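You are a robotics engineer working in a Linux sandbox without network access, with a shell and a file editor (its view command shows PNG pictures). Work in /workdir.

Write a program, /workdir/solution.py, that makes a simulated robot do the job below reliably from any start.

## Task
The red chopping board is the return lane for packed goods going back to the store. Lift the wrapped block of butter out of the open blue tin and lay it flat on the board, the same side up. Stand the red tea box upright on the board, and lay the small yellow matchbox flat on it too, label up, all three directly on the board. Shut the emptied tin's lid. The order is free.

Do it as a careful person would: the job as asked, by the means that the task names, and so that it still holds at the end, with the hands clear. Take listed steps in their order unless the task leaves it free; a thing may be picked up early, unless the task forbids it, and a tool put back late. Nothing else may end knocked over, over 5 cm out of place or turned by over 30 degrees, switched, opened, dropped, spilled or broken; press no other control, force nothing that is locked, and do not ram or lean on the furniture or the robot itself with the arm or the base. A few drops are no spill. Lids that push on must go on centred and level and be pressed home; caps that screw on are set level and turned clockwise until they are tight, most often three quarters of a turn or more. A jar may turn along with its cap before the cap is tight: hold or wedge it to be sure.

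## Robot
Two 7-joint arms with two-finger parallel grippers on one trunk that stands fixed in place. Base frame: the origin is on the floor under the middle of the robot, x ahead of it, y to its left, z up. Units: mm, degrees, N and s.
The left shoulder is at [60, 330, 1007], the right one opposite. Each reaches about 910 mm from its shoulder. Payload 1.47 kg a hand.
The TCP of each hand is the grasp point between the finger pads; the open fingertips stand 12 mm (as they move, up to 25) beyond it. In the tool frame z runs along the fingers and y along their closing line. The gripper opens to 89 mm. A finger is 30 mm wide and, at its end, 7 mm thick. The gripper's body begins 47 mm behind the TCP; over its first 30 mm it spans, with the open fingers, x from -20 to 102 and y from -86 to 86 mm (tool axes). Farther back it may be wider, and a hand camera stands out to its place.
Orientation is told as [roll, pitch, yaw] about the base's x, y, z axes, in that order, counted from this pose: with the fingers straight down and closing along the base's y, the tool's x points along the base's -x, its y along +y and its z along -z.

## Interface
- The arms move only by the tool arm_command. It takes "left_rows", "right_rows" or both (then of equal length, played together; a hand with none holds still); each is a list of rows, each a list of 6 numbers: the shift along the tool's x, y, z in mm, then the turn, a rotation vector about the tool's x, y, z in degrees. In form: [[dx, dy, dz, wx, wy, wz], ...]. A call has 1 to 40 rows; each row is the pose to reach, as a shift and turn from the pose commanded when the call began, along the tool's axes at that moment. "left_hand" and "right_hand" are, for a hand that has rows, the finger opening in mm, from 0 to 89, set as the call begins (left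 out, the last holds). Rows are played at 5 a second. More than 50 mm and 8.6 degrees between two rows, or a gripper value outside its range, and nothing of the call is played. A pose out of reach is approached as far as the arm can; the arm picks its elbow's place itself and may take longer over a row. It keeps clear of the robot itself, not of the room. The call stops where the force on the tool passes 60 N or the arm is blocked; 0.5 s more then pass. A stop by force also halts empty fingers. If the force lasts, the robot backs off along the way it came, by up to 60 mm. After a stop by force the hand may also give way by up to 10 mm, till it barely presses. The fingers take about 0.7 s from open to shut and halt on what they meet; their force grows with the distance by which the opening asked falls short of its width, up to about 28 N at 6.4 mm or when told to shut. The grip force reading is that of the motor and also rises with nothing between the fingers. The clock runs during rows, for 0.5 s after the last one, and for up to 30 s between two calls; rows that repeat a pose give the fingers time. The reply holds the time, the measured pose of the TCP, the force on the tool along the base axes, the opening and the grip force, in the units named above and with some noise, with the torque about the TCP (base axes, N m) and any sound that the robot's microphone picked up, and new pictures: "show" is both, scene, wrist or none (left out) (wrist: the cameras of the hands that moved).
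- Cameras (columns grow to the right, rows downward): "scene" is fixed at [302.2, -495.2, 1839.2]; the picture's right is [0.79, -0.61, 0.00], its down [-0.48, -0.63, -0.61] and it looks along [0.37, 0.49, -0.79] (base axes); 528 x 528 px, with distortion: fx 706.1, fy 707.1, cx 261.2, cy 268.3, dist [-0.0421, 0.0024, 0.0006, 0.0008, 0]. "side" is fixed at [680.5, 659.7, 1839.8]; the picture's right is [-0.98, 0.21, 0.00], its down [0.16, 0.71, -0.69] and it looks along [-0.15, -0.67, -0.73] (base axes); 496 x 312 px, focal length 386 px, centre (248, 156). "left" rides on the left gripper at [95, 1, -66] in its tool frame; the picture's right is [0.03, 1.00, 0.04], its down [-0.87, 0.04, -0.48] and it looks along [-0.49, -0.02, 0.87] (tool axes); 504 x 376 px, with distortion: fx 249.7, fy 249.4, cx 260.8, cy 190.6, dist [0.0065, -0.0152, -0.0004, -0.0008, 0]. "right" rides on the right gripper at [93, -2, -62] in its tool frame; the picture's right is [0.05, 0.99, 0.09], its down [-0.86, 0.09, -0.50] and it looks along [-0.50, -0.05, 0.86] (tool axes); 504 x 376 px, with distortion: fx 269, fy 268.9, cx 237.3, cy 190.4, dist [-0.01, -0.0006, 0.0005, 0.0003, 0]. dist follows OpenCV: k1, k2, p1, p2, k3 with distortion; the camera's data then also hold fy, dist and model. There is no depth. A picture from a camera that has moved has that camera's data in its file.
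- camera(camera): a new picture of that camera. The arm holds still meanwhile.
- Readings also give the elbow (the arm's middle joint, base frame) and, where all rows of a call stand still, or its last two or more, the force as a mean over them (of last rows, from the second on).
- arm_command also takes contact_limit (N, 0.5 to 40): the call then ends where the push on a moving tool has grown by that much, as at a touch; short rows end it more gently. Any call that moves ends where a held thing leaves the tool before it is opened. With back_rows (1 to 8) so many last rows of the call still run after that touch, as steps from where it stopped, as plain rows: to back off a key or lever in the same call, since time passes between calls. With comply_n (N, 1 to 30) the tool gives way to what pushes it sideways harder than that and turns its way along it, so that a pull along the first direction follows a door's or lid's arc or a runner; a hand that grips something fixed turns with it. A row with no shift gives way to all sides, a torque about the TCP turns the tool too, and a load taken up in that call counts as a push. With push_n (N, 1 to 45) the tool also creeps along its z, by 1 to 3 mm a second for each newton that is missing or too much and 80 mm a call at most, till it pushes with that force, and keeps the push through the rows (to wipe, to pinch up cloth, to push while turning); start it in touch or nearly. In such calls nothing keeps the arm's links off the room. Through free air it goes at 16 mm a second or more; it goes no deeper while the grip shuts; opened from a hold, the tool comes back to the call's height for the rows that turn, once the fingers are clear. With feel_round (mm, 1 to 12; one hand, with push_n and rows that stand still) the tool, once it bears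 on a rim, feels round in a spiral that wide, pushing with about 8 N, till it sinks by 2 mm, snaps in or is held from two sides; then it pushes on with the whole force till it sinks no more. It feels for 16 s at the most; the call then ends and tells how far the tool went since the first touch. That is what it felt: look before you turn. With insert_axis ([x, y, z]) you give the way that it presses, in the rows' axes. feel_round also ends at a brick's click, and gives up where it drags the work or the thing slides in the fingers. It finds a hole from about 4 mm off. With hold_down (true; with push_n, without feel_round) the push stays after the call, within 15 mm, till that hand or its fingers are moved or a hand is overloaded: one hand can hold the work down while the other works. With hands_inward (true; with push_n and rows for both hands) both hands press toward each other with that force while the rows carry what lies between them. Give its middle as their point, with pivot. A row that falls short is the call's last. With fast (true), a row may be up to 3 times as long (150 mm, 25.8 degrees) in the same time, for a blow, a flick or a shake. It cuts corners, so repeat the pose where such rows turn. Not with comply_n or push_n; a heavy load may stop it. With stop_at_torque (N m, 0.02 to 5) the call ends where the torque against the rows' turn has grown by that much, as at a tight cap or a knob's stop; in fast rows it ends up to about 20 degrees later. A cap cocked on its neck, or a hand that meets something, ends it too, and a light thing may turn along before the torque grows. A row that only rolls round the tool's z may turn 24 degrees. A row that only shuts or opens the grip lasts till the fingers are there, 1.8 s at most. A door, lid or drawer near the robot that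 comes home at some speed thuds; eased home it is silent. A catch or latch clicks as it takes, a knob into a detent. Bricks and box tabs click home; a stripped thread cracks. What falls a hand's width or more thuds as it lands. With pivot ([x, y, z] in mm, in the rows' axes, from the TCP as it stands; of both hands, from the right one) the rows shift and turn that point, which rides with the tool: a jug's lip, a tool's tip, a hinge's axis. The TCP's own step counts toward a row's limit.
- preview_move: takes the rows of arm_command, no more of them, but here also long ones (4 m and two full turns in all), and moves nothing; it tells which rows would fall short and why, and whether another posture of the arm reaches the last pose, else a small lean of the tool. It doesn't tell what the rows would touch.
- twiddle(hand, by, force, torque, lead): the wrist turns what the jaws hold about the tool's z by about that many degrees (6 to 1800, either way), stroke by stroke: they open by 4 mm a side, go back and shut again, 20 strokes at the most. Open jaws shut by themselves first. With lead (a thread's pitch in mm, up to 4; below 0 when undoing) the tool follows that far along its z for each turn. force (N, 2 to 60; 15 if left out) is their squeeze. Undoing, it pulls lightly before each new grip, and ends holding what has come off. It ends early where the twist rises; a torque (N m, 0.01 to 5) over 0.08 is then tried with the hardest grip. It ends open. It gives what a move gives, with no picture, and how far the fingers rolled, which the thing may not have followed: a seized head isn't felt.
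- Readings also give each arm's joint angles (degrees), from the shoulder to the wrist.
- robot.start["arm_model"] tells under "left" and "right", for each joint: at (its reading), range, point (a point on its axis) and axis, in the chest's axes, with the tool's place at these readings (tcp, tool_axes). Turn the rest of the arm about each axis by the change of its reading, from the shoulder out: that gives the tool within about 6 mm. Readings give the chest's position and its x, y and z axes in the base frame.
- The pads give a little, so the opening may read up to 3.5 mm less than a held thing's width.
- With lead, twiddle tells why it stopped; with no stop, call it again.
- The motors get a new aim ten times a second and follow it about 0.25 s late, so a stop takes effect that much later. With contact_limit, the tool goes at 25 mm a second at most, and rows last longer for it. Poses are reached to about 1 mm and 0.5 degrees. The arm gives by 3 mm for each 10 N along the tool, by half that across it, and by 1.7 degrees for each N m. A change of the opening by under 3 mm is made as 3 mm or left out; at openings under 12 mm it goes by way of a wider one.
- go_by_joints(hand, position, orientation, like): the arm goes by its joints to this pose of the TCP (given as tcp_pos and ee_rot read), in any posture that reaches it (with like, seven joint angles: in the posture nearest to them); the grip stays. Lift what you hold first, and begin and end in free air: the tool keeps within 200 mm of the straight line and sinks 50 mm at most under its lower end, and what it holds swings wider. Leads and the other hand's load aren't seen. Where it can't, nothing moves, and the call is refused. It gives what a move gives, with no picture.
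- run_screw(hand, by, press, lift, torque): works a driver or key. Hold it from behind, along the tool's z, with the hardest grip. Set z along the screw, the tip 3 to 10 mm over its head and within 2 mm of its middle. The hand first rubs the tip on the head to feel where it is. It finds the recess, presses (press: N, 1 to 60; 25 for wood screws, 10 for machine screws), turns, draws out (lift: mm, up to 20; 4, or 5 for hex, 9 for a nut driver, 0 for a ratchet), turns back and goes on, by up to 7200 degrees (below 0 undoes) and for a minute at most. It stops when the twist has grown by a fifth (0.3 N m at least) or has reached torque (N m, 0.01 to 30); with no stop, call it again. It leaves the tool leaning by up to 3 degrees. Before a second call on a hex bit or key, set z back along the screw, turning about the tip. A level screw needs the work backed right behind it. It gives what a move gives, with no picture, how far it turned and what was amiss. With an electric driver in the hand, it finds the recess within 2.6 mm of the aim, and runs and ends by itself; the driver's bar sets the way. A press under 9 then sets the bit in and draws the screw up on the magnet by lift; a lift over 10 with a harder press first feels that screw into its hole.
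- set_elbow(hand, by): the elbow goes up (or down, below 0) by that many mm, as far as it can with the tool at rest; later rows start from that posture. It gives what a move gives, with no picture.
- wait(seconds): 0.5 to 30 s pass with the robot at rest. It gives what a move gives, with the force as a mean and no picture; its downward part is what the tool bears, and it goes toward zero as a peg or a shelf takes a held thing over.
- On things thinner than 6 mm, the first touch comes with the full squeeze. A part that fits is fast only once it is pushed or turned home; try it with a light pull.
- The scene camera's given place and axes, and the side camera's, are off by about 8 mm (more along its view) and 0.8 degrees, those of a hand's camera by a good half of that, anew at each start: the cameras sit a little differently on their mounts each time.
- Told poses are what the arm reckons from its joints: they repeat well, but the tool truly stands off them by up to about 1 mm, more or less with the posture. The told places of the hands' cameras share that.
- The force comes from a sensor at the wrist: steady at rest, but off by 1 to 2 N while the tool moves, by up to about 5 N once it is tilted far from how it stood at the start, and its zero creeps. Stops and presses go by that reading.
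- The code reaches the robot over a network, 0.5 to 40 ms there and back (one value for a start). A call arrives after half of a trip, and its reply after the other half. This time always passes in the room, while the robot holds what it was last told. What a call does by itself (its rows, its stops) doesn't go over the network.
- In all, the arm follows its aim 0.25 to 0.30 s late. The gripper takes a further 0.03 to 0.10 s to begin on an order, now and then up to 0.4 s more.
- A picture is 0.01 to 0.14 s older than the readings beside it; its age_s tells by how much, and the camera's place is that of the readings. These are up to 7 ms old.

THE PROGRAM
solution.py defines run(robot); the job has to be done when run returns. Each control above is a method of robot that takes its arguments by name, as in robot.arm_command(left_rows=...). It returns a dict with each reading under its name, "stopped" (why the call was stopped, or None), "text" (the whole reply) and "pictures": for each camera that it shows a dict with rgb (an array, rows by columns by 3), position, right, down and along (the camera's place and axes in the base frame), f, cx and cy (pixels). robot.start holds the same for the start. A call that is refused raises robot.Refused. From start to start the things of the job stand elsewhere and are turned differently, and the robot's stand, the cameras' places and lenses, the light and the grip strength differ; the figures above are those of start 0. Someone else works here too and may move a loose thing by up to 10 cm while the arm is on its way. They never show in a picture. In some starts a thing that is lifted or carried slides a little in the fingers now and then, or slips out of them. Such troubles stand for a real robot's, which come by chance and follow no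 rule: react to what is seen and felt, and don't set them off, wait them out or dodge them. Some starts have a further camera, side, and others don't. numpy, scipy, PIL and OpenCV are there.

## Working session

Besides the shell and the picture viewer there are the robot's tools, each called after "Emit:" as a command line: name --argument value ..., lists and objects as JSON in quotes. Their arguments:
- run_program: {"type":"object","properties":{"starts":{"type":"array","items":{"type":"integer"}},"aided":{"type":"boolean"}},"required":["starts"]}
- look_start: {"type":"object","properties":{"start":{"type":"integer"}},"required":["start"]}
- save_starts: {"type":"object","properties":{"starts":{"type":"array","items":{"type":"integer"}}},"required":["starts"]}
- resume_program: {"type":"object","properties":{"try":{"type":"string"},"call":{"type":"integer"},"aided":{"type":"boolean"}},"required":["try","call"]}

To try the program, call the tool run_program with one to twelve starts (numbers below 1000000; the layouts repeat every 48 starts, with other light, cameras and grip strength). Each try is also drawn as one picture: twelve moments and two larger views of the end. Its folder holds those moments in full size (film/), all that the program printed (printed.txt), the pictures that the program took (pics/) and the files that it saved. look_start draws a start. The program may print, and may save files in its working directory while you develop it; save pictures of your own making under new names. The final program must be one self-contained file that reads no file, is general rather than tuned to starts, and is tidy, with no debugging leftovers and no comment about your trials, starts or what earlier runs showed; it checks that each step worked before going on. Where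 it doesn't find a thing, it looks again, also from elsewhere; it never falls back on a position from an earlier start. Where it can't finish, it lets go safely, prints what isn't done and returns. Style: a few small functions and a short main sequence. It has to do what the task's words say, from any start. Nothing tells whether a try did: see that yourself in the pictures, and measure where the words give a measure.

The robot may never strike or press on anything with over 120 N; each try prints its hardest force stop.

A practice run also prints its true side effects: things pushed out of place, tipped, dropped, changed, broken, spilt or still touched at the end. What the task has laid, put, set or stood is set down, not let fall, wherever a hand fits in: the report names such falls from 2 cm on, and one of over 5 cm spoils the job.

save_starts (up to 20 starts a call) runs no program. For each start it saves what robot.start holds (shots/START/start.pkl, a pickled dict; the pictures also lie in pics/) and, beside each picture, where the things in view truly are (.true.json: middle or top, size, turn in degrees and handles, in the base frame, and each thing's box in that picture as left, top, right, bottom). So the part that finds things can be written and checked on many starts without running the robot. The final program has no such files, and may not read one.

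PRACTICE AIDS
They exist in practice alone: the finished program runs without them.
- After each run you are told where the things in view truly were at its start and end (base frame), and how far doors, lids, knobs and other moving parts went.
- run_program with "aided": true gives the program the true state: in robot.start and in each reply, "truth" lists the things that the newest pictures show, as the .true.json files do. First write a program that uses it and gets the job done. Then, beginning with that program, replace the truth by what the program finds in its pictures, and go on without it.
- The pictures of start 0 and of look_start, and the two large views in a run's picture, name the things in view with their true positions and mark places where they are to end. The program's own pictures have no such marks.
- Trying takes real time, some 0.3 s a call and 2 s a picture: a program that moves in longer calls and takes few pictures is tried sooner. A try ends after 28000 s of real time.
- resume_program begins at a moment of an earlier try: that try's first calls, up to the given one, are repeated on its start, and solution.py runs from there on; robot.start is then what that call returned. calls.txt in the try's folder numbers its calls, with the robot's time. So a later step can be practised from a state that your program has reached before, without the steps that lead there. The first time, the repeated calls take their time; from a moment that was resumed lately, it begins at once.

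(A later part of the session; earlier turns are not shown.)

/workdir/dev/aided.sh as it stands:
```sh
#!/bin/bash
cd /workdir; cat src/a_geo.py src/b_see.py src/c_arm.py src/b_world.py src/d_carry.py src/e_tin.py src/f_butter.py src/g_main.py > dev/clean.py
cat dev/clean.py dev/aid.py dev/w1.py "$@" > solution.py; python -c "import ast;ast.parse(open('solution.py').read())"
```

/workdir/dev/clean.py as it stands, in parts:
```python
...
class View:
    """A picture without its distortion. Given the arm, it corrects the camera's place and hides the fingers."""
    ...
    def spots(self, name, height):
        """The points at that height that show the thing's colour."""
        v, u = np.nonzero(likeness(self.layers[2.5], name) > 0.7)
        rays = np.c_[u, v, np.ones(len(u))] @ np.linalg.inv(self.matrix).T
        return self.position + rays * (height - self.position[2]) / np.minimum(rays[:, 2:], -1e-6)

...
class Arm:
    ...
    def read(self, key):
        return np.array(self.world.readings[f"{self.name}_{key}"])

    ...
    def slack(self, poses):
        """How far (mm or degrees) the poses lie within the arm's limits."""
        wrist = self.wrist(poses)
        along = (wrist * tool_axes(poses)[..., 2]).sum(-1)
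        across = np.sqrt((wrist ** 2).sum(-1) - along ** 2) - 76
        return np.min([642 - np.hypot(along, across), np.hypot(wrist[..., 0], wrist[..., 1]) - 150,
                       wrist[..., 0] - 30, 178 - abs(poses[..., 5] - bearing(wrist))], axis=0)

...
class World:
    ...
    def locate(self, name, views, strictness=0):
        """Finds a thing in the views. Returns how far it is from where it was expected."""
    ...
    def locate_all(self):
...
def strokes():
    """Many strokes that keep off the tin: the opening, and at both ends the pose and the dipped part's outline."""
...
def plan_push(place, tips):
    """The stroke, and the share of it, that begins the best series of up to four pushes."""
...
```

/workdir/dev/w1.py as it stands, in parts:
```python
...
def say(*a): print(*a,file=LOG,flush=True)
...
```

View /workdir/runs/114_start279284/film.png

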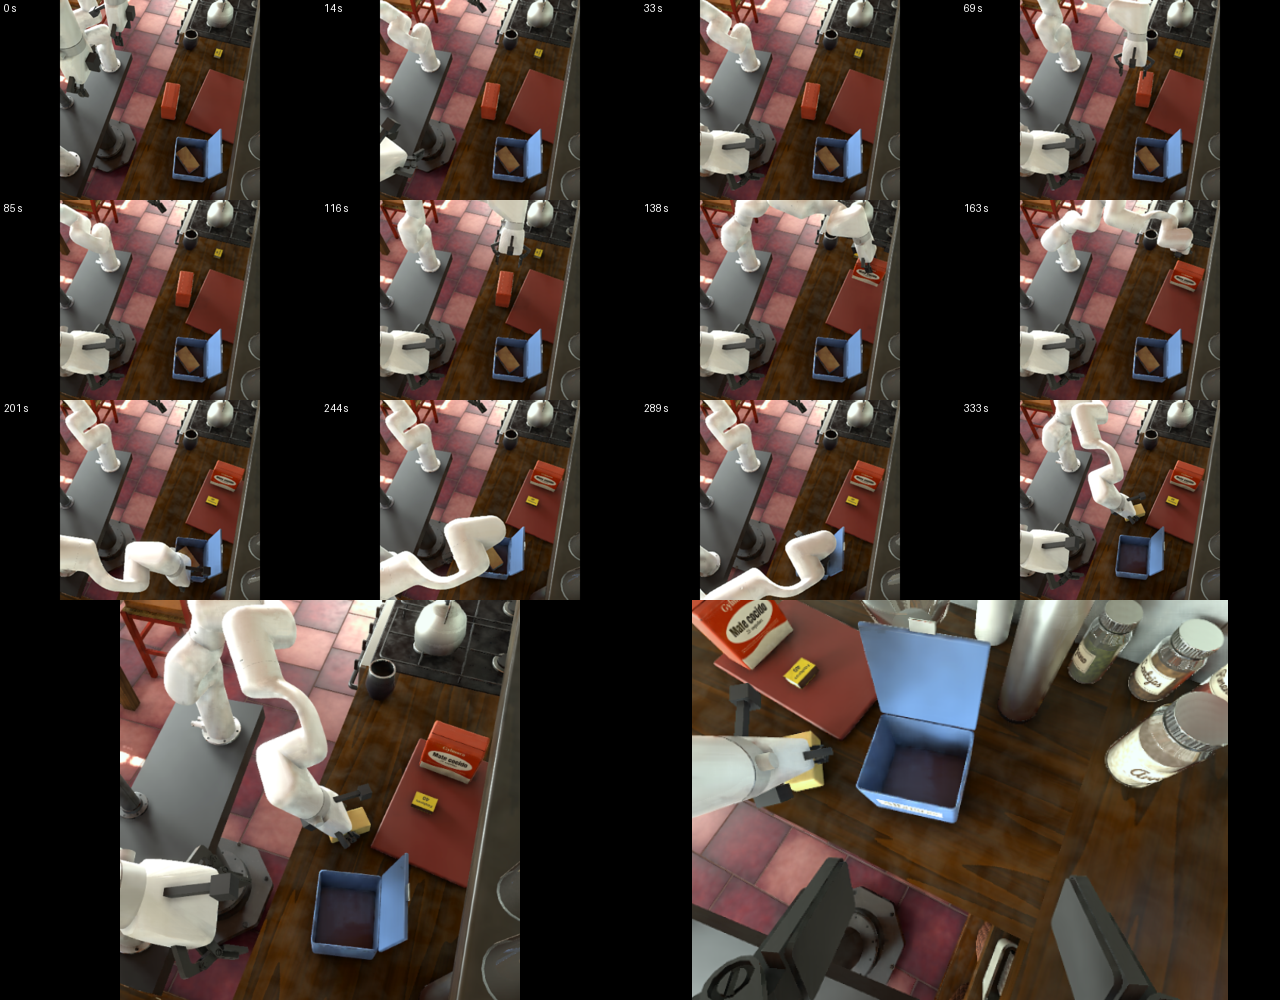

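```bash
cd /workdir; cat dev/r42.py; cat runs/114_start279284/pics/181_left.json; cat dev/off.py; cat dev/aid.py dev/w1.py; ls runs/114_start279284/pics
```

```text
import sys,glob,json,numpy as np,cv2,types
from PIL import Image
import clean as S
np.set_printoptions(precision=1,suppress=True,linewidth=200)
d='/workdir/runs/110_start42/pics/'
def load(f):
    p=json.load(open(f[:-4]+'.json')); p['rgb']=np.array(Image.open(f).convert('RGB')); return p
fs=sorted(glob.glob(d+'*.png'))[4:26]
w=S.World(types.SimpleNamespace(start={}))
ims=[]
for f in fs:
    p=load(f); v=S.View(p); o=f[len(d):]
    im=p['rgb'][...,::-1].copy()
    for n in('tin','board'):
        pl,s=S.fit(w,v,n); o+=' %s %s %.2f'%(n,pl[:3],s)
        c=v.project(S.resting(w,n,pl).corners())
        for a,b in S.EDGES: cv2.line(im,(int(c[a].real),int(c[a].imag)),(int(c[b].real),int(c[b].imag)),(0,255,0),1)
    o+=' true %.2f'%S.climb(lambda x,b:S.match(w,v,'board',x,b),np.array([[700,-403,123,0.]]*10),np.array([1,1,.3,0]),(5,2.5,1))[1]
    print(o); cv2.putText(im,f[len(d):],(5,25),0,0.8,(0,255,255),2); ims.append(cv2.resize(im,(400,300)))
cv2.imwrite('m0.png',np.vstack([np.hstack(ims[i:i+4]) for i in range(0,12,4)]))
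{"position": [574.6, 5.2, 1047.9], "right": [0.5421, -0.8386, -0.0541], "down": [-0.8404, -0.541, -0.0343], "along": [-0.0005, 0.064, -0.998], "f": 234.6, "cx": 263.9, "cy": 187.5, "fy": 235.1, "dist": [0.0225, -0.01, 0.0001, -0.0002, 0], "model": "radial", "age_s": 0.122}import os; os.environ["OMP_NUM_THREADS"]=os.environ["OPENBLAS_NUM_THREADS"]="1"
import sys,time,multiprocessing as mp; sys.path.insert(0,'/workdir/dev')
from truth import *
src=''.join(open('/workdir/src/'+f).read() for f in ('a_geo.py','b_see.py','c_arm.py','b_world.py','d_carry.py','e_tin.py','f_butter.py','g_main.py'))
open('/tmp/all.py','w').write(src)
exec(compile(src,'/tmp/all.py','exec')); exec(open('/workdir/dev/aid.py').read())
cv2.setNumThreads(1)
def say(*a): pass
class FArm(Arm):
    pose=None
    def command(s,poses,**o):
        s.pose=poses[-1].copy(); s.world.rows+=len(poses)
        if 'contact_limit' in o: s.world.clicked=True; s.world.pp=poses[-1][4]
    def feel(s,goal,limit=3):
        d=20 if s.load is not None else 0
        s.pose=shifted(goal,UP*d); return d
    def read(s,k): return {'grip_width':s.opening+2,'gripper_force':10,'ft_force':np.zeros(3)}[k]
    def look(s): return None
    def raise_elbow(s): pass
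    def grip_force(s): return 11
def mkworld(s):
    class R: pass
    r=R(); r.start=load(s); r.Refused=KeyError; r.start['truth']=list(truth(s).values()); spy=Spy(r); w=World(spy)
    for n in ('board','tin','lid','butter','tea box','matchbox','cup'):
        if spy.box(n) is not None: w.things[n]=spy.box(n)
    b=w.things['board']; b.yaw=w.things['tin'].yaw+wrap(b.yaw-w.things['tin'].yaw,180)
    w.counter=b.centre[2]-6; w.rows=0; poses=[a.pose for a in w.arms]
    w.arms=[FArm(w,'left'),FArm(w,'right')]
    for a,p in zip(w.arms,poses): a.pose=p
    w.locate=lambda *a:0; w.views=[View(p) for p in r.start['pictures'].values()]; w.locate_all(); w.views=[]
    return w

# ======== practice aid: truth instead of vision, logging
import pickle
np.set_printoptions(precision=1,suppress=True,linewidth=200)
class Spy:
    def __init__(s,robot): s.r=robot; s.start=robot.start; s.Refused=robot.Refused; s.K={}; s.log=[]; s.moves=[]; s.n=0; s.last=robot.start; s.note(robot.start,'start')
    def note(s,r,n):
        for t in r.get('truth',[]) or []: s.K[t['name']]=t
        for c,p in (r.get('pictures') or {}).items(): s.log.append((n,c,dict(p,rgb=cv2.imencode('.jpg',np.array(p['rgb']),[1,98,cv2.IMWRITE_JPEG_SAMPLING_FACTOR,cv2.IMWRITE_JPEG_SAMPLING_FACTOR_444])[1]),r.get('truth'),dict(s.K),{k:v for k,v in s.last.items() if k.startswith(('left_','right_'))}))
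        if r.get('heard'): say('   heard',r['heard'])
    def __getattr__(s,n):
        def f(**kw):
            r=getattr(s.r,n)(**kw); s.n+=1; s.note(r,n)
            if 'left_tcp_pos' in r: s.last=r; s.moves.append((s.n,{k:v for k,v in r.items() if k not in('pictures','text','truth')}))
            return r
        return f
    def fresh(s):
        for c in ('scene','side','right','left'):
            tr=s.r.camera(camera=c).get('truth',[]) or []
            for t in tr: s.K[t['name']]=t
            if {'butter','pantry tin lid'}<={t['name'] for t in tr}: return
        print('stale')
    def box(s,name):
        if name in('tin','lid'):
            L=s.K['pantry tin lid']; yaw=float(bearing(np.array(L['axis']))-90); tin=Box(np.array(L['pivot'])-65*direction(yaw)-52*UP,yaw,SIZES['tin'],name="tin")
            return tin if name=='tin' else lid_box(tin,L['now'])
        t=s.K.get({'board':'chopping board','cup':'mate cup'}.get(name,name))
        if t is None: return None
        return Box(np.array(t['centre'],float),wrap(t['yaw'],180),SIZES[name])
    def rel(s,tag=''):
        tin,b=s.box('tin'),s.box('butter')
        print(tag,'butter',tin.local(b.centre)[:2],'%.0f'%wrap(b.yaw-tin.yaw,180),'tin',tin.centre[:2],'%.0f'%tin.yaw,'lid %.0f'%s.box('lid').pitch)

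# ---- logging of the vision against the truth
LOG=open('trace.txt','w')
def say(*a): print(*a,file=LOG,flush=True)
_loc=World.locate
def _locate(s,name,views,*k):
    try: d=_loc(s,name,views,*k)
    except Trouble: say('   see %s FAILED %.2f'%(name,_last[0])); raise
    b=s.things[name]; t=s.robot.box(name) if s.robot.K else None; o='   see %s #%d s%.2f moved %.0f'%(name,len(s.robot.log)-1,_last[0],d)
    if t is not None:
        e=np.linalg.norm((b.centre-t.centre)[:2]); o+=' err %s %.1f'%(b.centre-t.centre,wrap(b.yaw-t.yaw,180))
        if name=='tin': o+=' lid %.0f/%.0f'%(s.things['lid'].pitch,s.robot.box('lid').pitch)
        if e>8 or abs(wrap(b.yaw-t.yaw,180))>8: o+=' BAD'
    if name=='butter' and butter_in_tin(s): o+=' rel %s %.0f'%(s.things['tin'].local(b.centre)[:2],wrap(b.yaw-s.things['tin'].yaw,180))
    say(o); return d
World.locate=_locate
_con=consensus; _last=[0]
def consensus(*a):
    r=_con(*a); _last[0]=r[1]; return r
_fc=find_cup
def find_cup(w,v):
    r=_fc(w,v); say('   cup',r and r.centre,'%.2f'%getattr(w,'cupvotes',0)); return r
def _tr(f):
    def g(*a,**k):
        if a[0].robot.n>MAXCALLS: raise SystemExit('too long')
        r=f(*a,**k)
        if f.__name__!='reach_round_butter' or r: say(f.__name__+('_x' if f.__name__=='push_butter' and not r else ''),*[x.name if isinstance(x,Arm) else x for x in a if isinstance(x,(str,Arm))],'t=%.0f call %d'%(a[0].readings['time_s'],a[0].robot.n))
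        return r
    g.__name__=f.__name__; return g
for _n in 'touch_board pick_up put_down drag_tin open_lid push_butter reach_round_butter fold_lid lower_lid press_lid lift_butter shut_lid push_tin_back clear_hands'.split():
    if _n in globals(): globals()[_n]=_tr(globals()[_n])
_co=close_on
def close_on(w,arm,name):
    try: return _co(w,arm,name)
    finally: say('   grip',name,arm.opening,arm.read('grip_width'),arm.read('gripper_force'))
MAXCALLS=600
_run=run
def run(robot):
    spy=Spy(robot)
    try: _run(spy)
    finally: pickle.dump(spy.log,open('log.pkl','wb')); pickle.dump(spy.moves,open('moves.pkl','wb')); print('t=%.0f calls %d'%(spy.last['time_s'],spy.n))
000_left.json
000_left.png
000_right.json
000_right.png
000_scene.json
000_scene.png
000_side.json
000_side.png
001_scene.json
001_scene.png
002_right.json
002_right.png
003_left.json
003_left.png
004_side.json
004_side.png
011_right.json
011_right.png
015_left.json
015_left.png
018_left.json
018_left.png
021_left.json
021_left.png
031_left.json
031_left.png
033_scene.json
033_scene.png
034_right.json
034_right.png
035_left.json
035_left.png
036_side.json
036_side.png
040_right.json
040_right.png
044_left.json
044_left.png
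048_left.json
048_left.png
052_left.json
052_left.png
055_left.json
055_left.png
058_left.json
058_left.png
077_left.json
077_left.png
080_left.json
080_left.png
085_left.json
085_left.png
103_left.json
103_left.png
107_right.json
107_right.png
119_right.json
119_right.png
130_right.json
130_right.png
143_right.json
143_right.png
171_right.json
171_right.png
177_left.json
177_left.png
181_left.json
181_left.png
```

View /workdir/runs/114_start279284/pics/181_left.png

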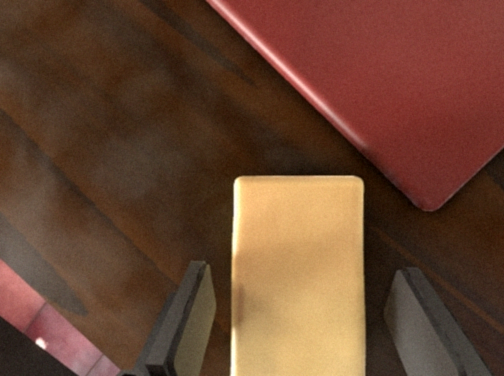

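```bash
cd /workdir/dev; cat > r50.py <<'E'
import sys,glob,json,numpy as np,cv2,types,resource,time,tracemalloc
from PIL import Image
import clean as S
np.set_printoptions(precision=1,suppress=True,linewidth=200)
d='/workdir/runs/114_start279284/pics/'
def load(f):
    p=json.load(open(f[:-4]+'.json')); p['rgb']=np.array(Image.open(f).convert('RGB')); return p
w=S.World(types.SimpleNamespace(start={}))
w.views=[S.View(load(d+f+'.png')) for f in '033_scene 034_right 035_left 036_side 040_right 044_left 048_left 052_left'.split()]
for v in w.views[4:]: v.exact=True
w.locate_all()
for n,b in w.things.items(): print(n,b.centre,b.yaw)
print('rss',resource.getrusage(0).ru_maxrss/1e3)
w.butter_lifted=True
del w.things['butter']
for f in ('171_right','177_left','181_left','181_left','181_left'):
    v=S.View(load(d+f+'.png'))
    tracemalloc.start(); t=time.time()
    print(f,len(v.spots('butter',936)),w.locate('butter',[v]),w.things['butter'].centre,time.time()-t,tracemalloc.get_traced_memory()[1]/1e6); tracemalloc.stop()
    print('rss',resource.getrusage(0).ru_maxrss/1e3)
tracemalloc.start(); t=time.time()
o,e,tips=S.strokes(); print(len(o),tracemalloc.get_traced_memory())
print(S.plan_push(np.array([20,30,0.]),tips),tracemalloc.get_traced_memory(),time.time()-t)
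print('rss',resource.getrusage(0).ru_maxrss/1e3)
E
python r50.py; free -m; cat /sys/fs/cgroup/memory.max /sys/fs/cgroup/memory.events /sys/fs/cgroup/memory.peak 2>/dev/null; dmesg 2>/dev/null | tail
```

```text
counter [  0.   0. 400.] 0
tin [ 667.8 -232.2  950. ] 5.850900498770245
lid [ 742.2 -224.6 1066.2] 5.850900498770245
board [775.9 101.3 906. ] -12.730655557890515
tea box [571.6  82.3 960. ] 92.34596415277015
matchbox [730.  403.9 908. ] 81.51251630654302
cup [551.3 441.2 947.5] 0.0
butter [ 648.  -232.2  922. ] -45.1810349097961
shelf [ 963.4 -283.1 1620. ] -9.778318840430671
rss 347.148
171_right 83695 0.0 [536.1 -16.1 918. ] 0.385516881942749 195.023572
rss 374.32
177_left 104173 14.633950483310898 [541.7 -29.4 918. ] 0.43889832496643066 244.184188
rss 457.82
181_left 129354 7.484728973554482 [548.6 -27.  918. ] 0.5851402282714844 303.208452
rss 502.248
181_left 129354 1.3514388319645667 [549.3 -26.5 918. ] 0.42046689987182617 303.208452
rss 502.248
181_left 129354 0.08479689393995814 [549.3 -26.5 918. ] 0.4360971450805664 303.208452
rss 502.248
32771 (11848363, 66481631)
(2738, np.float64(1.0)) (11853063, 115857583) 1.9142816066741943
rss 502.248
               total        used        free      shared  buff/cache   available
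Mem:            3984         449        3377          13         392        3535
Swap:              0           0           0
```

View /workdir/runs/114_start499002/film.png

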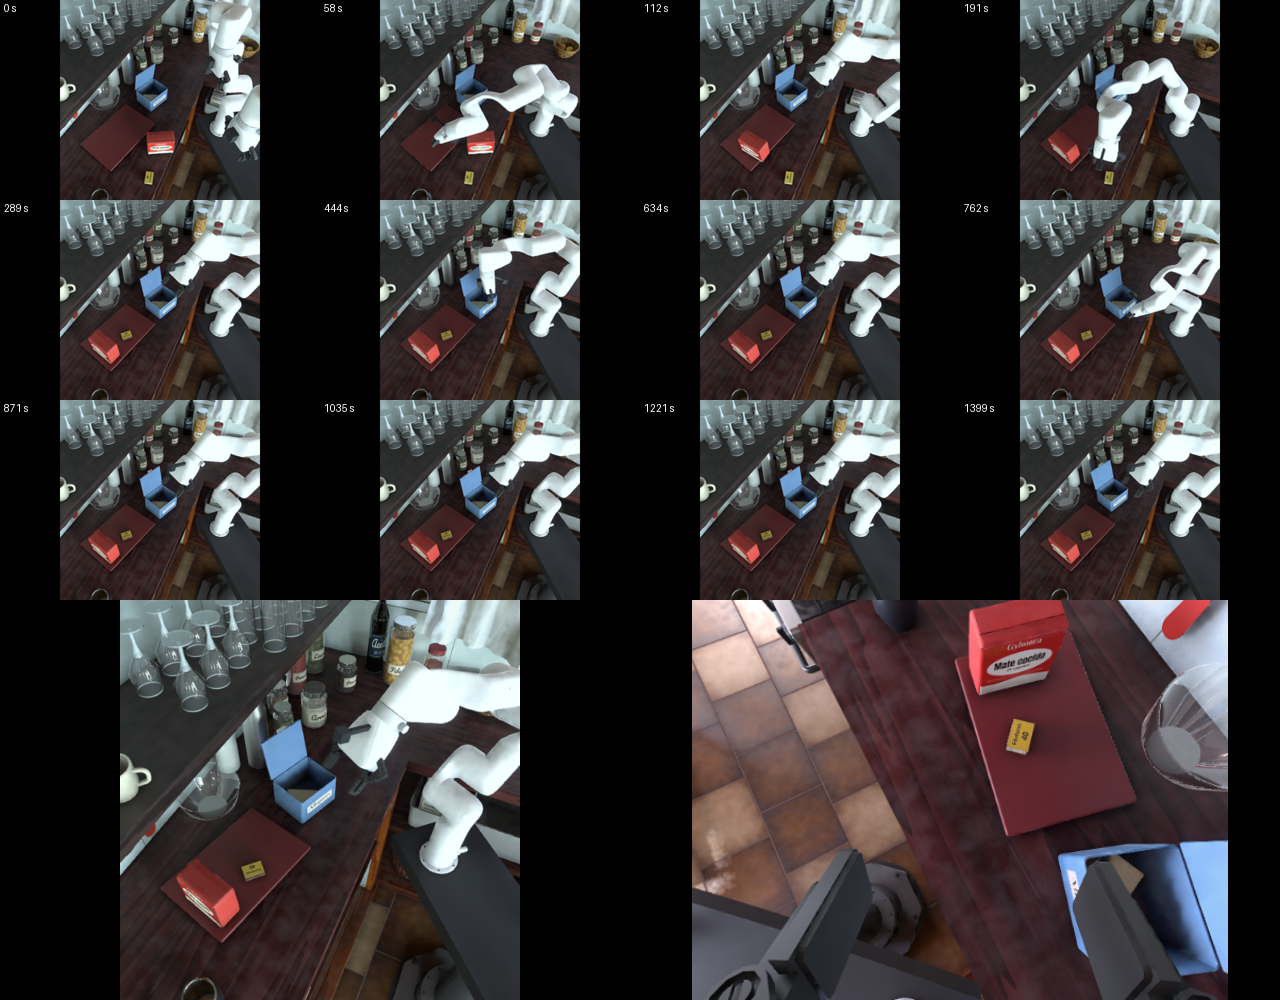

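View /workdir/runs/114_start57777/film.png

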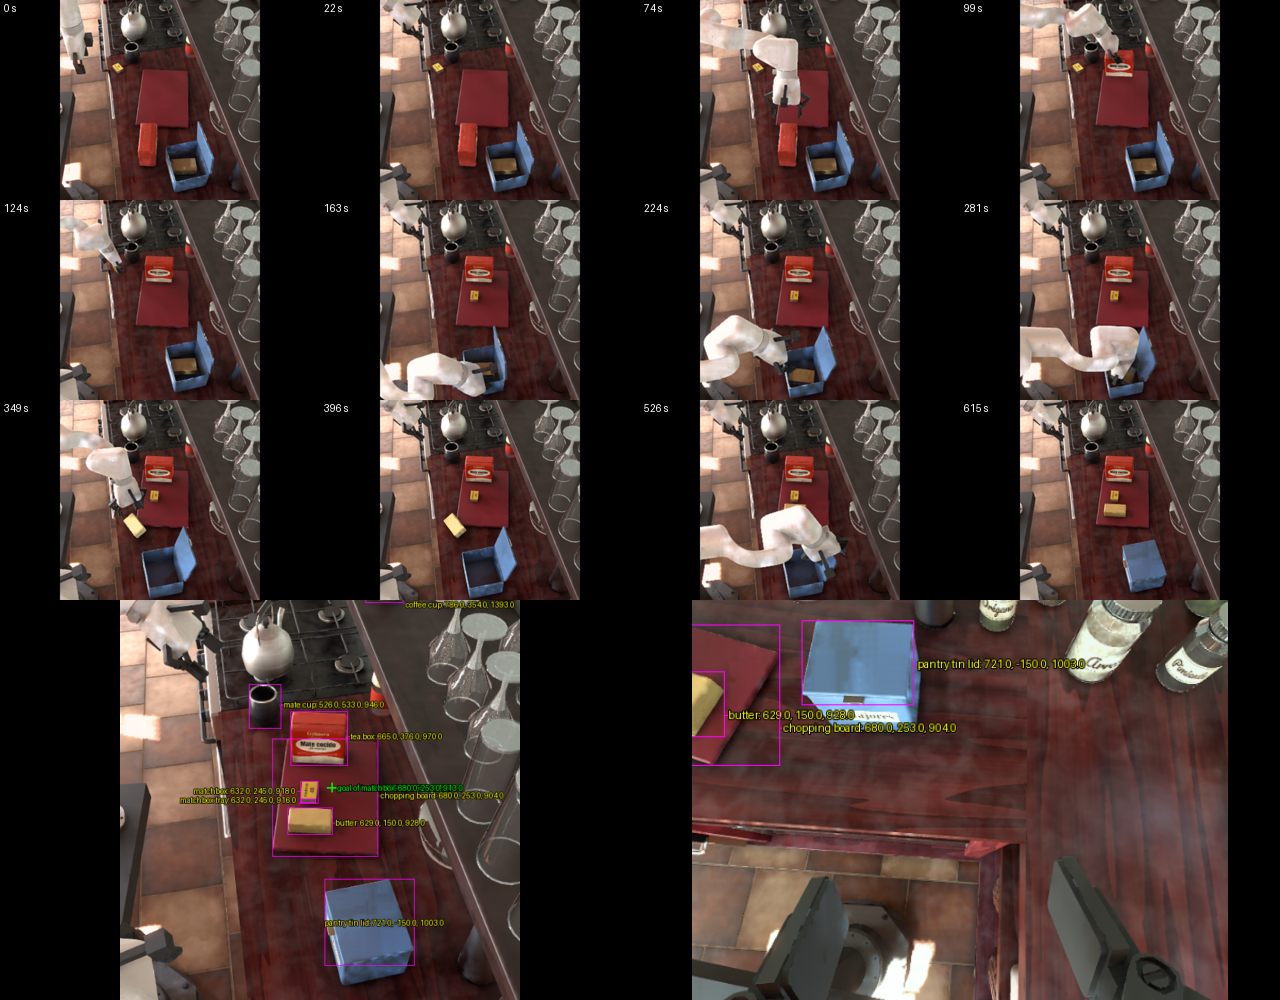

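View /workdir/runs/114_start767075/film.png

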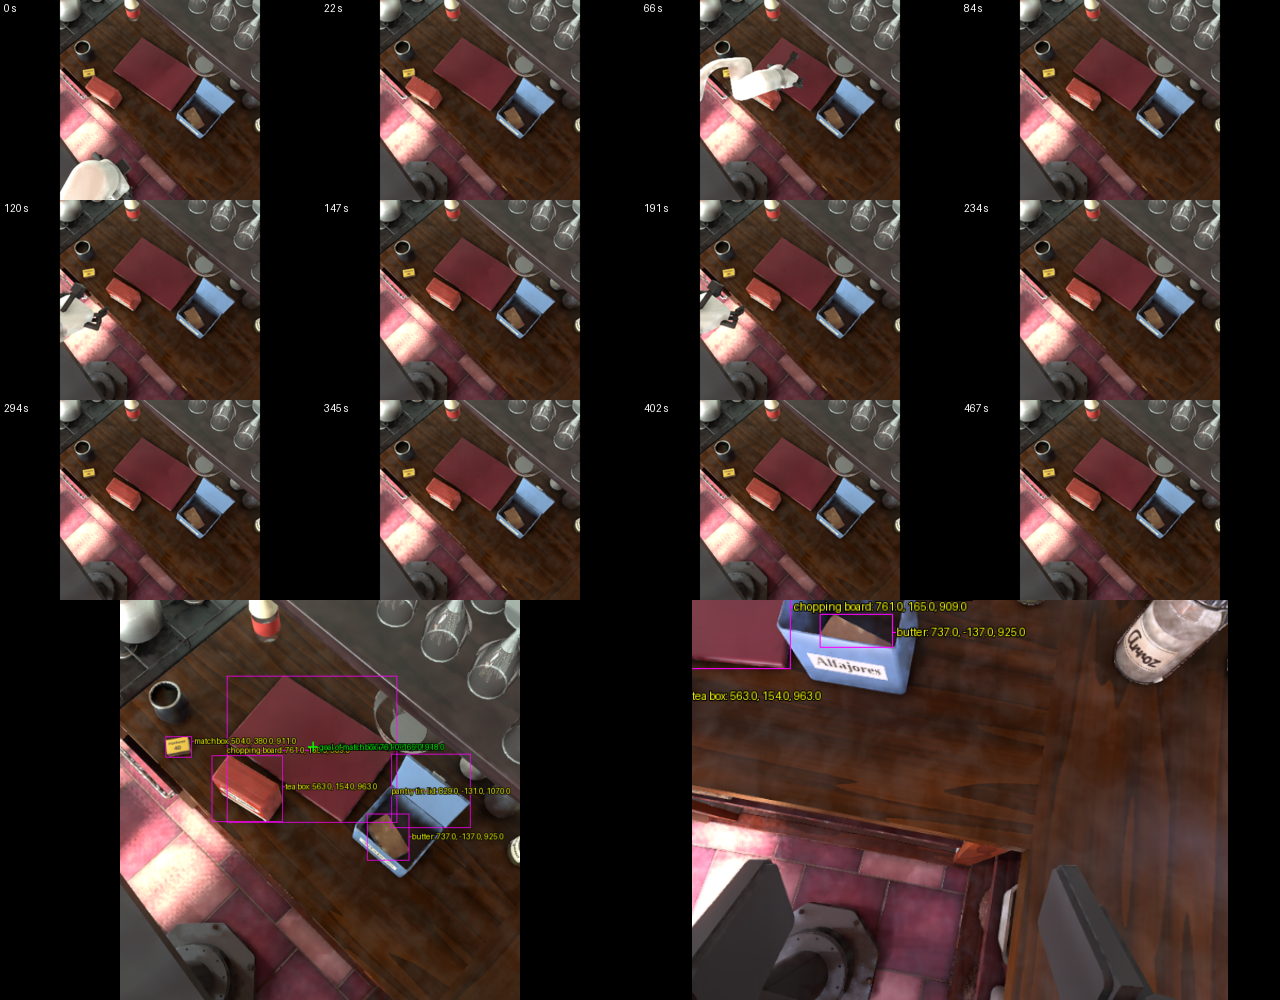

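```bash
cd /workdir; cat >> dev/w1.py <<'E'
import resource
_mv=Arm.move
def _move(s,*way,**k):
    a=s.pose
    try: return _mv(s,*way,**k)
    except Trouble as t:
        say('   MOVE FAILED',t,'call',s.robot.n,'\n from',a,'\n',np.array(way),'\n at',s.pose,s.read('joint angles'),s.read('elbow'),'slack',s.slack(s.pose)); raise
Arm.move=_move
_run2=run
def run(robot):
    try: _run2(robot)
    finally: print('peak MB %.0f'%(resource.getrusage(0).ru_maxrss/1e3))
E
cat > dev/x60.py <<'E'
MAXCALLS=290
_l2=World.locate
def _l3(s,*a):
    try: return _l2(s,*a)
    finally: say('      rss %.0f'%(resource.getrusage(0).ru_maxrss/1e3))
World.locate=_l3
E
dev/aided.sh dev/x60.py
```

```text
(no output)
```

Emit:
run_program --starts '[499002,57777,279284,304111]' --aided true

```text
start 499002: the program ran to its end; ended at 394 s after 191 calls; force stops 0; side effects: none; picture: runs/115_start499002/film.png
truly, at the start (base frame, mm): butter middle [457.0, -573.0, 918.0], turned -22.0 degrees; chopping board middle [700.0, -403.0, 902.0], turned 123.0 degrees; tea box middle [508.0, -250.0, 956.0], turned 166.0 degrees; matchbox middle [613.0, -114.0, 904.0], turned 64.0 degrees; pantry tin lid middle [473.0, -635.0, 1063.0], turned to 80.0 degrees (shut 0.0, open 105.0)
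truly, at the end (base frame, mm): 
truly, parts that move: pantry tin lid turns from 0 (shut) to 105 (open) degrees: 80 at the start, -0 to 101.3 on the way, -0 at the end; matchbox tray slides from 0 (shut) to 38 (open) mm: 0 at the start, 0 to 0 on the way, 0 at the end; gas cooker oven knob turns from 0 (shut) to 210 (open) degrees: -0 at the start, -0 to -0 on the way, -0 at the end
Done.
t=394 calls 191
peak MB 350

start 57777: the program ran to its end; ended at 469 s after 221 calls; force stops 0; side effects: none; picture: runs/115_start57777/film.png
truly, at the start (base frame, mm): butter middle [728.0, -135.0, 920.0], turned 0.0 degrees; chopping board middle [677.0, 252.0, 904.0], turned -7.0 degrees; tea box middle [590.0, -48.0, 958.0], turned -96.0 degrees; matchbox middle [445.0, 466.0, 906.0], turned 122.0 degrees; pantry tin lid middle [795.0, -138.0, 1066.0], turned to 85.0 degrees (shut 0.0, open 105.0)
truly, at the end (base frame, mm): butter middle [621.0, 154.0, 928.0], turned 172.0 degrees; chopping board middle [679.0, 252.0, 904.0], turned -7.0 degrees; tea box middle [663.0, 376.0, 970.0], turned -8.0 degrees; matchbox middle [631.0, 243.0, 918.0], turned 82.0 degrees; pantry tin lid middle [723.0, -153.0, 1003.0], turned to -0.0 degrees (shut 0.0, open 105.0); mate cup middle [526.0, 533.0, 946.0], turned -146.0 degrees; coffee cup middle [786.0, 354.0, 1393.0], turned -143.0 degrees; matchbox tray middle [631.0, 243.0, 916.0], slid to 0.0 (shut 0.0, open 38.0)
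truly, parts that move: pantry tin lid turns from 0 (shut) to 105 (open) degrees: 85 at the start, -0 to 105 on the way, -0 at the end; matchbox tray slides from 0 (shut) to 38 (open) mm: 0 at the start, 0 to 0.1 on the way, 0 at the end; gas cooker oven knob turns from 0 (shut) to 210 (open) degrees: -0 at the start, -0 to -0 on the way, -0 at the end; gas cooker small ring knob turns from 0 (shut) to 160 (open) degrees: -0 at the start, -0 to -0 on the way, -0 at the end; gas cooker third ring knob turns from 0 (shut) to 160 (open) degrees: -0 at the start, -0 to -0 on the way, -0 at the end
Done.
t=470 calls 221
peak MB 545

start 279284: the program ran to its end; ended at 518 s after 246 calls; force stops 0; side effects: none; picture: runs/115_start279284/film.png
truly, at the start (base frame, mm): butter middle [640.0, -232.0, 931.0], turned 135.0 degrees; chopping board middle [760.0, 88.0, 915.0], turned 167.0 degrees; tea box middle [517.0, 13.0, 969.0], turned 92.0 degrees; matchbox middle [721.0, 413.0, 917.0], turned -99.0 degrees; pantry tin lid middle [725.0, -230.0, 1075.0], turned to 97.6 degrees (shut 0.0, open 105.0)
truly, at the end (base frame, mm): 
truly, parts that move: pantry tin lid turns from 0 (shut) to 105 (open) degrees: 97.6 at the start, -0 to 101.7 on the way, -0 at the end; matchbox tray slides from 0 (shut) to 38 (open) mm: 0 at the start, 0 to 0 on the way, 0 at the end; gas cooker oven knob turns from 0 (shut) to 210 (open) degrees: -0 at the start, -0 to -0 on the way, -0 at the end
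bring_to_board: stopped in row 8 (right hand): the held thing left the tool; the commanded pose is now the measured one
Done.
t=518 calls 246
peak MB 596

start 304111: the program ran to its end; ended at 519 s after 233 calls; force stops 0; side effects: none; picture: runs/115_start304111/film.png
truly, at the start (base frame, mm): butter middle [374.0, -629.0, 921.0], turned -147.0 degrees; chopping board middle [665.0, -450.0, 905.0], turned 122.0 degrees; tea box middle [360.0, -454.0, 959.0], turned -72.0 degrees; matchbox middle [546.0, -174.0, 907.0], turned 10.0 degrees; pantry tin lid middle [412.0, -694.0, 1066.0], turned to 79.7 degrees (shut 0.0, open 105.0); matchbox tray middle [546.0, -174.0, 905.0], slid to 0.0 (shut 0.0, open 38.0)
truly, at the end (base frame, mm): 
truly, parts that move: pantry tin lid turns from 0 (shut) to 105 (open) degrees: 79.7 at the start, -0 to 103.2 on the way, -0 at the end; matchbox tray slides from 0 (shut) to 38 (open) mm: 0 at the start, 0 to 0 on the way, 0 at the end; gas cooker oven knob turns from 0 (shut) to 210 (open) degrees: -0 at the start, -0 to -0 on the way, -0 at the end
Done.
t=519 calls 233
peak MB 426
```

```bash
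cd /workdir; sed -n 95,215p runs/114_start499002/calls.txt | awk '{printf "%s:%s:%s  ", $1,$2,substr($4,1,3)} END{print ""}'; echo; sed -n 95,240p runs/114_start57777/calls.txt | awk '{printf "%s:%s:%s  ", $1,$2,substr($4,1,3)} END{print ""}'; grep -n "grip\|MOVE" runs/115_start*/trace.txt; ls runs/114_start57777/pics | grep png | tr '\n' ' '
```

```text
95:210.9:wai  96:212.1:wai  97:216.0:arm  98:218.1:arm  99:219.1:arm  100:220.9:arm  101:222.4:arm  102:224.4:arm  103:224.4:cam  104:228.4:arm  105:228.4:cam  106:230.9:arm  107:233.1:arm  108:236.0:arm  109:238.0:arm  110:240.5:arm  111:242.5:arm  112:243.8:arm  113:245.4:arm  114:247.7:arm  115:247.8:cam  116:253.6:arm  117:254.4:arm  118:256.1:arm  119:258.7:arm  120:260.6:arm  121:261.6:arm  122:266.9:arm  123:267.7:arm  124:269.6:arm  125:269.7:cam  126:275.8:arm  127:276.8:arm  128:278.3:arm  129:283.7:arm  130:287.3:arm  131:288.9:set  132:289.0:cam  133:289.1:cam  134:289.1:cam  135:289.2:cam  136:294.6:arm  137:294.6:cam  138:301.2:arm  139:303.4:set  140:307.2:arm  141:307.3:cam  142:311.0:arm  143:311.1:cam  144:314.9:arm  145:314.9:cam  146:327.3:arm  147:331.9:arm  148:331.9:cam  149:337.8:arm  150:338.5:arm  151:340.3:arm  152:343.0:arm  153:344.8:arm  154:345.7:arm  155:351.1:arm  156:351.9:arm  157:353.8:arm  158:353.8:cam  159:360.3:arm  160:361.2:arm  161:363.4:arm  162:369.5:arm  163:373.3:arm  164:374.9:set  165:374.9:cam  166:375.0:cam  167:375.0:cam  168:375.1:cam  169:380.0:arm  170:380.1:cam  171:386.1:arm  172:388.2:set  173:392.0:arm  174:392.0:cam  175:395.8:arm  176:395.9:cam  177:399.8:arm  178:399.8:cam  179:411.3:arm  180:415.8:arm  181:415.9:cam  182:421.7:arm  183:422.5:arm  184:424.2:arm  185:426.8:arm  186:428.5:arm  187:429.4:arm  188:434.8:arm  189:435.6:arm  190:437.5:arm  191:437.6:cam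  192:443.9:arm  193:445.1:arm  194:446.6:arm  195:451.9:arm  196:455.7:arm  197:457.3:set  198:457.3:cam  199:457.4:cam  200:457.4:cam  201:457.5:cam  202:462.9:arm  203:463.0:cam  204:469.4:arm  205:471.7:set  206:475.7:arm  207:475.8:cam  208:479.7:arm  209:479.7:cam  210:483.7:arm  211:483.8:cam  212:495.3:arm  213:496.7:set  214:501.3:arm  215:501.3:cam  

95:222.2:arm  96:224.4:arm  97:224.4:cam  98:232.4:arm  99:233.2:arm  100:235.1:arm  101:239.1:arm  102:243.2:arm  103:243.9:arm  104:245.7:arm  105:250.9:arm  106:252.8:arm  107:252.8:cam  108:258.8:arm  109:260.2:arm  110:261.9:arm  111:266.9:arm  112:267.8:arm  113:269.6:arm  114:271.3:arm  115:272.5:wai  116:273.7:wai  117:275.5:arm  118:277.2:arm  119:278.4:wai  120:279.6:wai  121:281.4:arm  122:283.5:arm  123:284.7:wai  124:285.9:wai  125:287.2:wai  126:288.4:wai  127:290.7:arm  128:291.9:wai  129:293.1:wai  130:297.3:arm  131:298.5:wai  132:299.7:wai  133:301.5:arm  134:303.0:arm  135:307.5:arm  136:309.5:arm  137:309.5:cam  138:309.6:cam  139:309.6:cam  140:309.6:cam  141:313.6:arm  142:313.6:cam  143:318.4:arm  144:320.3:arm  145:320.3:cam  146:325.2:arm  147:325.2:cam  148:330.5:arm  149:332.0:set  150:332.0:cam  151:347.8:arm  152:349.4:arm  153:349.4:cam  154:351.1:arm  155:354.3:arm  156:354.3:cam  157:354.4:cam  158:354.4:cam  159:354.4:cam  160:358.6:arm  161:358.6:cam  162:363.7:arm  163:365.0:arm  164:366.9:set  165:366.9:cam  166:370.4:arm  167:370.5:cam  168:373.9:arm  169:373.9:cam  170:389.2:arm  171:391.0:arm  172:391.0:cam  173:392.8:arm  174:395.9:arm  175:395.9:cam  176:396.0:cam  177:396.0:cam  178:396.1:cam  179:399.9:arm  180:399.9:cam  181:404.8:arm  182:406.1:arm  183:406.1:cam  184:409.7:arm  185:409.7:cam  186:413.1:arm  187:413.1:cam  188:429.4:arm  189:431.2:arm  190:431.2:cam  191:433.0:arm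  192:436.6:arm  193:436.6:cam  194:436.6:cam  195:436.6:cam  196:436.7:cam  197:440.6:arm  198:440.6:cam  199:445.5:arm  200:446.8:arm  201:446.8:cam  202:450.5:arm  203:450.5:cam  204:456.1:arm  205:458.0:set  206:458.0:cam  207:473.0:arm  208:475.9:arm  209:475.9:cam  210:477.0:arm  211:478.7:arm  212:482.7:arm  213:482.7:cam  214:484.2:arm  215:485.9:arm  216:487.2:wai  217:488.4:wai  218:489.6:wai  219:490.8:wai  220:492.1:arm  221:493.3:wai  222:494.5:wai  223:499.4:arm  224:501.9:arm  225:502.8:arm  226:504.6:arm  227:506.1:arm  228:507.9:arm  229:507.9:cam  230:511.3:arm  231:515.7:arm  232:515.7:cam  233:521.5:arm  234:523.2:arm  235:526.2:arm  236:528.1:arm  237:529.7:arm  238:531.3:arm  239:532.9:arm  240:533.8:arm  
runs/115_start279284/trace.txt:36:   grip tea box 67 69.6 5.5
runs/115_start279284/trace.txt:45:   grip matchbox 35 38.1 18.4
runs/115_start279284/trace.txt:70:   grip butter 49 53.2 9.6
runs/115_start279284/trace.txt:71:   MOVE FAILED stopped in row 8 (right hand): the held thing left the tool; the commanded pose is now the measured one call 110 
runs/115_start279284/trace.txt:105:   grip butter 48 52.8 11.1
runs/115_start279284/trace.txt:114:   grip butter 48 52.8 10.7
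runs/115_start304111/trace.txt:36:   grip tea box 67 69.2 5.4
runs/115_start304111/trace.txt:45:   grip matchbox 35 38.0 19.0
runs/115_start304111/trace.txt:85:   grip butter 48 51.2 7.5
runs/115_start304111/trace.txt:94:   grip butter 48 51.2 6.8
runs/115_start499002/trace.txt:36:   grip tea box 67 69.7 5.2
runs/115_start499002/trace.txt:45:   grip matchbox 35 38.0 20.4
runs/115_start499002/trace.txt:65:   grip butter 49 52.4 7.3
runs/115_start499002/trace.txt:74:   grip butter 48 52.4 8.3
runs/115_start57777/trace.txt:36:   grip tea box 67 69.2 5.7
runs/115_start57777/trace.txt:45:   grip matchbox 52 54.9 17.7
runs/115_start57777/trace.txt:75:   grip butter 47 50.1 8.2
runs/115_start57777/trace.txt:84:   grip butter 47 50.1 7.2
000_left.png 000_right.png 000_scene.png 000_side.png 001_scene.png 002_right.png 003_left.png 004_side.png 011_right.png 015_left.png 018_left.png 021_left.png 031_left.png 035_left.png 054_left.png 057_left.png 062_left.png 081_left.png 084_right.png 096_right.png 108_right.png 122_right.png 134_right.png 167_scene.png 168_right.png 169_left.png 170_side.png 172_right.png 175_left.png 177_left.png 181_left.png 185_left.png 188_scene.png 189_right.png 190_left.png 191_side.png 193_right.png 197_left.png 199_left.png 202_left.png 205_left.png 209_scene.png 210_right.png 211_left.png 212_side.png 214_right.png 217_left.png 219_left.png 221_left.png 225_left.png 228_scene.png 229_right.png 230_left.png 231_side.png 233_right.png 236_left.png 238_left.png 241_left.png 245_left.png 249_left.png 266_left.png 269_right.png 292_right.png 300_right.png 302_right.png 304_scene.png 305_right.png 306_left.png 307_side.png 309_right.png 312_left.png 314_left.png 317_left.png 
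```

```bash
cd /workdir; cat > solution.py <<'E'
def run(robot):
    print(robot.start["text"])
E
```

```text
(no output)
```

Emit:
resume_program --try "114_start499002" --call 129

```text
start 499002: the program ran to its end; ended at 284 s after 0 calls; force stops 0; side effects: biscuit tin was pushed out of place; butter was dragged, not carried; picture: runs/116_start499002/film.png
truly, at the start (base frame, mm): butter middle [457.0, -573.0, 918.0], turned -22.0 degrees; chopping board middle [700.0, -403.0, 902.0], turned 123.0 degrees; tea box middle [508.0, -250.0, 956.0], turned 166.0 degrees; matchbox middle [613.0, -114.0, 904.0], turned 64.0 degrees; pantry tin lid middle [473.0, -635.0, 1063.0], turned to 80.0 degrees (shut 0.0, open 105.0)
truly, at the end (base frame, mm): 
truly, parts that move: pantry tin lid turns from 0 (shut) to 105 (open) degrees: 80 at the start, 80 to 101 on the way, 101 at the end; matchbox tray slides from 0 (shut) to 38 (open) mm: 0 at the start, 0 to 0 on the way, 0 at the end; gas cooker oven knob turns from 0 (shut) to 210 (open) degrees: -0 at the start, -0 to -0 on the way, -0 at the end
time_s: 283.7
left_tcp_pos: [431.2, 349.8, 1240.5]
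left_ee_rot: [-0.3, 44.9, 164.6]
left_ft_force: [-0.1, 0.3, 0.1]
left_wrist_torque: [-0.03, 0.01, -0.02]
left_grip_width: 88.7
left_gripper_force: 0.0
left_joint angles: [-26.9, -46.7, 6.8, 127.6, 33.1, 63.2, -41.4]
left_elbow: [-95.0, 244.0, 1245.8]
right_tcp_pos: [403.1, -398.8, 1190.3]
right_ee_rot: [3.4, 28.8, 114.3]
right_ft_force: [-0.5, -0.1, -0.2]
right_wrist_torque: [0.01, -0.09, 0.04]
right_grip_width: 88.7
right_gripper_force: 0.0
right_joint angles: [-128.8, 34.3, 154.5, 111.5, -43.7, 103.3, 87.6]
right_elbow: [-0.9, -442.1, 1275.9]
right joints allow a turn about the tool's z of: [100.0, -290.0]
chest position: [-0.0, -0.1, 1007.0]
chest axes: [[1.0, 0.0, 0.0], [0.0, 1.0, 0.0], [0.0, 0.0, 1.0]]
```

Emit:
resume_program --try "114_start57777" --call 126

```text
start 57777: the program ran to its end; ended at 288 s after 0 calls; force stops 0; side effects: biscuit tin was pushed out of place; butter is still touched; picture: runs/117_start57777/film.png
truly, at the start (base frame, mm): butter middle [728.0, -135.0, 920.0], turned 0.0 degrees; chopping board middle [677.0, 252.0, 904.0], turned -7.0 degrees; tea box middle [590.0, -48.0, 958.0], turned -96.0 degrees; matchbox middle [445.0, 466.0, 906.0], turned 122.0 degrees; pantry tin lid middle [795.0, -138.0, 1066.0], turned to 85.0 degrees (shut 0.0, open 105.0)
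truly, at the end (base frame, mm): butter middle [636.0, -164.0, 920.0], turned -29.0 degrees; chopping board middle [679.0, 252.0, 904.0], turned -7.0 degrees; tea box middle [664.0, 375.0, 970.0], turned -8.0 degrees; matchbox middle [631.0, 244.0, 918.0], turned 82.0 degrees; pantry tin lid middle [720.0, -156.0, 1064.0], turned to 102.4 degrees (shut 0.0, open 105.0); pantry tin middle [640.0, -168.0, 948.0], turned -82.0 degrees; thermos flask middle [940.0, -211.0, 1036.0], turned -155.0 degrees; biscuit pack middle [627.0, -150.0, 607.0], turned -93.0 degrees; storage jar middle [956.0, -336.0, 962.0], turned -91.0 degrees; mate cup middle [526.0, 533.0, 946.0], turned -146.0 degrees; lid middle [956.0, -336.0, 1022.0], turned -91.0 degrees; bag tub middle [672.0, -195.0, 588.0], turned -83.0 degrees; glass bowl middle [957.0, 65.0, 949.0], turned -103.0 degrees; coffee cup middle [786.0, 354.0, 1393.0], turned -143.0 degrees; matchbox tray middle [631.0, 244.0, 916.0], slid to 0.0 (shut 0.0, open 38.0); straw tin middle [1030.0, -121.0, 998.0], turned -134.0 degrees
truly, parts that move: pantry tin lid turns from 0 (shut) to 105 (open) degrees: 85 at the start, 84.9 to 102.4 on the way, 102.4 at the end; matchbox tray slides from 0 (shut) to 38 (open) mm: 0 at the start, 0 to 0 on the way, 0 at the end; gas cooker oven knob turns from 0 (shut) to 210 (open) degrees: -0 at the start, -0 to -0 on the way, -0 at the end; gas cooker small ring knob turns from 0 (shut) to 160 (open) degrees: -0 at the start, -0 to -0 on the way, -0 at the end; gas cooker third ring knob turns from 0 (shut) to 160 (open) degrees: -0 at the start, -0 to -0 on the way, -0 at the end
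time_s: 288.4
left_tcp_pos: [430.3, 350.6, 1240.2]
left_ee_rot: [0.0, 45.1, 164.9]
left_ft_force: [0.8, 0.0, -0.6]
left_mean force: [0.82, 0.16, -0.78]
left_wrist_torque: [-0.02, 0.01, -0.02]
left_grip_width: 88.8
left_gripper_force: 0.0
left_joint angles: [11.7, -49.0, -13.7, 129.7, 1.7, 54.8, -17.0]
left_elbow: [-121.0, 379.9, 1237.9]
right_tcp_pos: [638.2, -165.7, 943.5]
right_ee_rot: [0.1, 3.8, -28.9]
right_ft_force: [0.4, 0.4, 2.9]
right_mean force: [-0.14, 0.4, 2.83]
right_wrist_torque: [-0.09, 0.03, 0.08]
right_grip_width: 50.1
right_gripper_force: 8.0
right_joint angles: [34.6, 31.7, -27.1, 80.4, 17.0, 74.5, -145.4]
right_elbow: [232.9, -240.1, 1232.0]
chest position: [-0.2, 0.0, 1007.0]
chest axes: [[1.0, 0.0, 0.0001], [0.0, 1.0, 0.0], [-0.0001, 0.0, 1.0]]
```

Emit:
resume_program --try "114_start499002" --call 127

```text
start 499002: the program ran to its end; ended at 277 s after 0 calls; force stops 0; side effects: biscuit tin was pushed out of place; butter was dragged, not carried; picture: runs/118_start499002/film.png
truly, at the start (base frame, mm): butter middle [457.0, -573.0, 918.0], turned -22.0 degrees; chopping board middle [700.0, -403.0, 902.0], turned 123.0 degrees; tea box middle [508.0, -250.0, 956.0], turned 166.0 degrees; matchbox middle [613.0, -114.0, 904.0], turned 64.0 degrees; pantry tin lid middle [473.0, -635.0, 1063.0], turned to 80.0 degrees (shut 0.0, open 105.0)
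truly, at the end (base frame, mm): butter middle [422.0, -503.0, 918.0], turned -22.0 degrees; chopping board middle [700.0, -403.0, 902.0], turned 123.0 degrees; tea box middle [785.0, -311.0, 968.0], turned 123.0 degrees; matchbox middle [663.0, -371.0, 916.0], turned 3.0 degrees; pantry tin lid middle [447.0, -587.0, 1061.0], turned to 101.0 degrees (shut 0.0, open 105.0); pantry tin middle [411.0, -515.0, 946.0], turned -154.0 degrees; matchbox tray middle [663.0, -371.0, 913.0], slid to 0.0 (shut 0.0, open 38.0); thermos flask middle [541.0, -793.0, 1033.0], turned 112.0 degrees; glass bowl middle [732.0, -646.0, 946.0], turned -153.0 degrees; straw tin middle [645.0, -814.0, 996.0], turned 140.0 degrees; lid middle [422.0, -904.0, 1020.0], turned -143.0 degrees; storage jar middle [422.0, -904.0, 960.0], turned -143.0 degrees
truly, parts that move: pantry tin lid turns from 0 (shut) to 105 (open) degrees: 80 at the start, 80 to 101 on the way, 101 at the end; matchbox tray slides from 0 (shut) to 38 (open) mm: 0 at the start, 0 to 0 on the way, 0 at the end; gas cooker oven knob turns from 0 (shut) to 210 (open) degrees: -0 at the start, -0 to -0 on the way, -0 at the end
time_s: 276.8
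left_tcp_pos: [431.2, 350.0, 1240.5]
left_ee_rot: [-0.3, 44.9, 164.6]
left_ft_force: [0.0, 0.4, 0.0]
left_wrist_torque: [-0.04, 0.01, -0.02]
left_grip_width: 88.7
left_gripper_force: 0.0
left_joint angles: [-27.0, -46.7, 6.8, 127.6, 33.1, 63.2, -41.4]
left_elbow: [-95.0, 244.0, 1245.8]
right_tcp_pos: [395.0, -482.2, 1049.6]
right_ee_rot: [8.3, 2.6, -16.6]
right_ft_force: [-0.1, -0.2, -0.2]
right_wrist_torque: [0.05, -0.02, 0.01]
right_grip_width: 88.7
right_gripper_force: 0.0
right_joint angles: [-175.5, 21.2, 151.8, 121.5, -1.8, 80.7, 175.3]
right_elbow: [-0.9, -360.1, 1296.9]
right hand out of reach, approached as far as the arm can: row 2 (row 2: joint 1, 7 at its end (1 is at the shoulder); short by 1.0 mm and 3.0 degrees)
right joints allow a turn about the tool's z of: [0.0, -360.0]
chest position: [-0.0, 0.0, 1007.0]
chest axes: [[1.0, 0.0, 0.0], [0.0, 1.0, -0.0001], [0.0, 0.0001, 1.0]]
```

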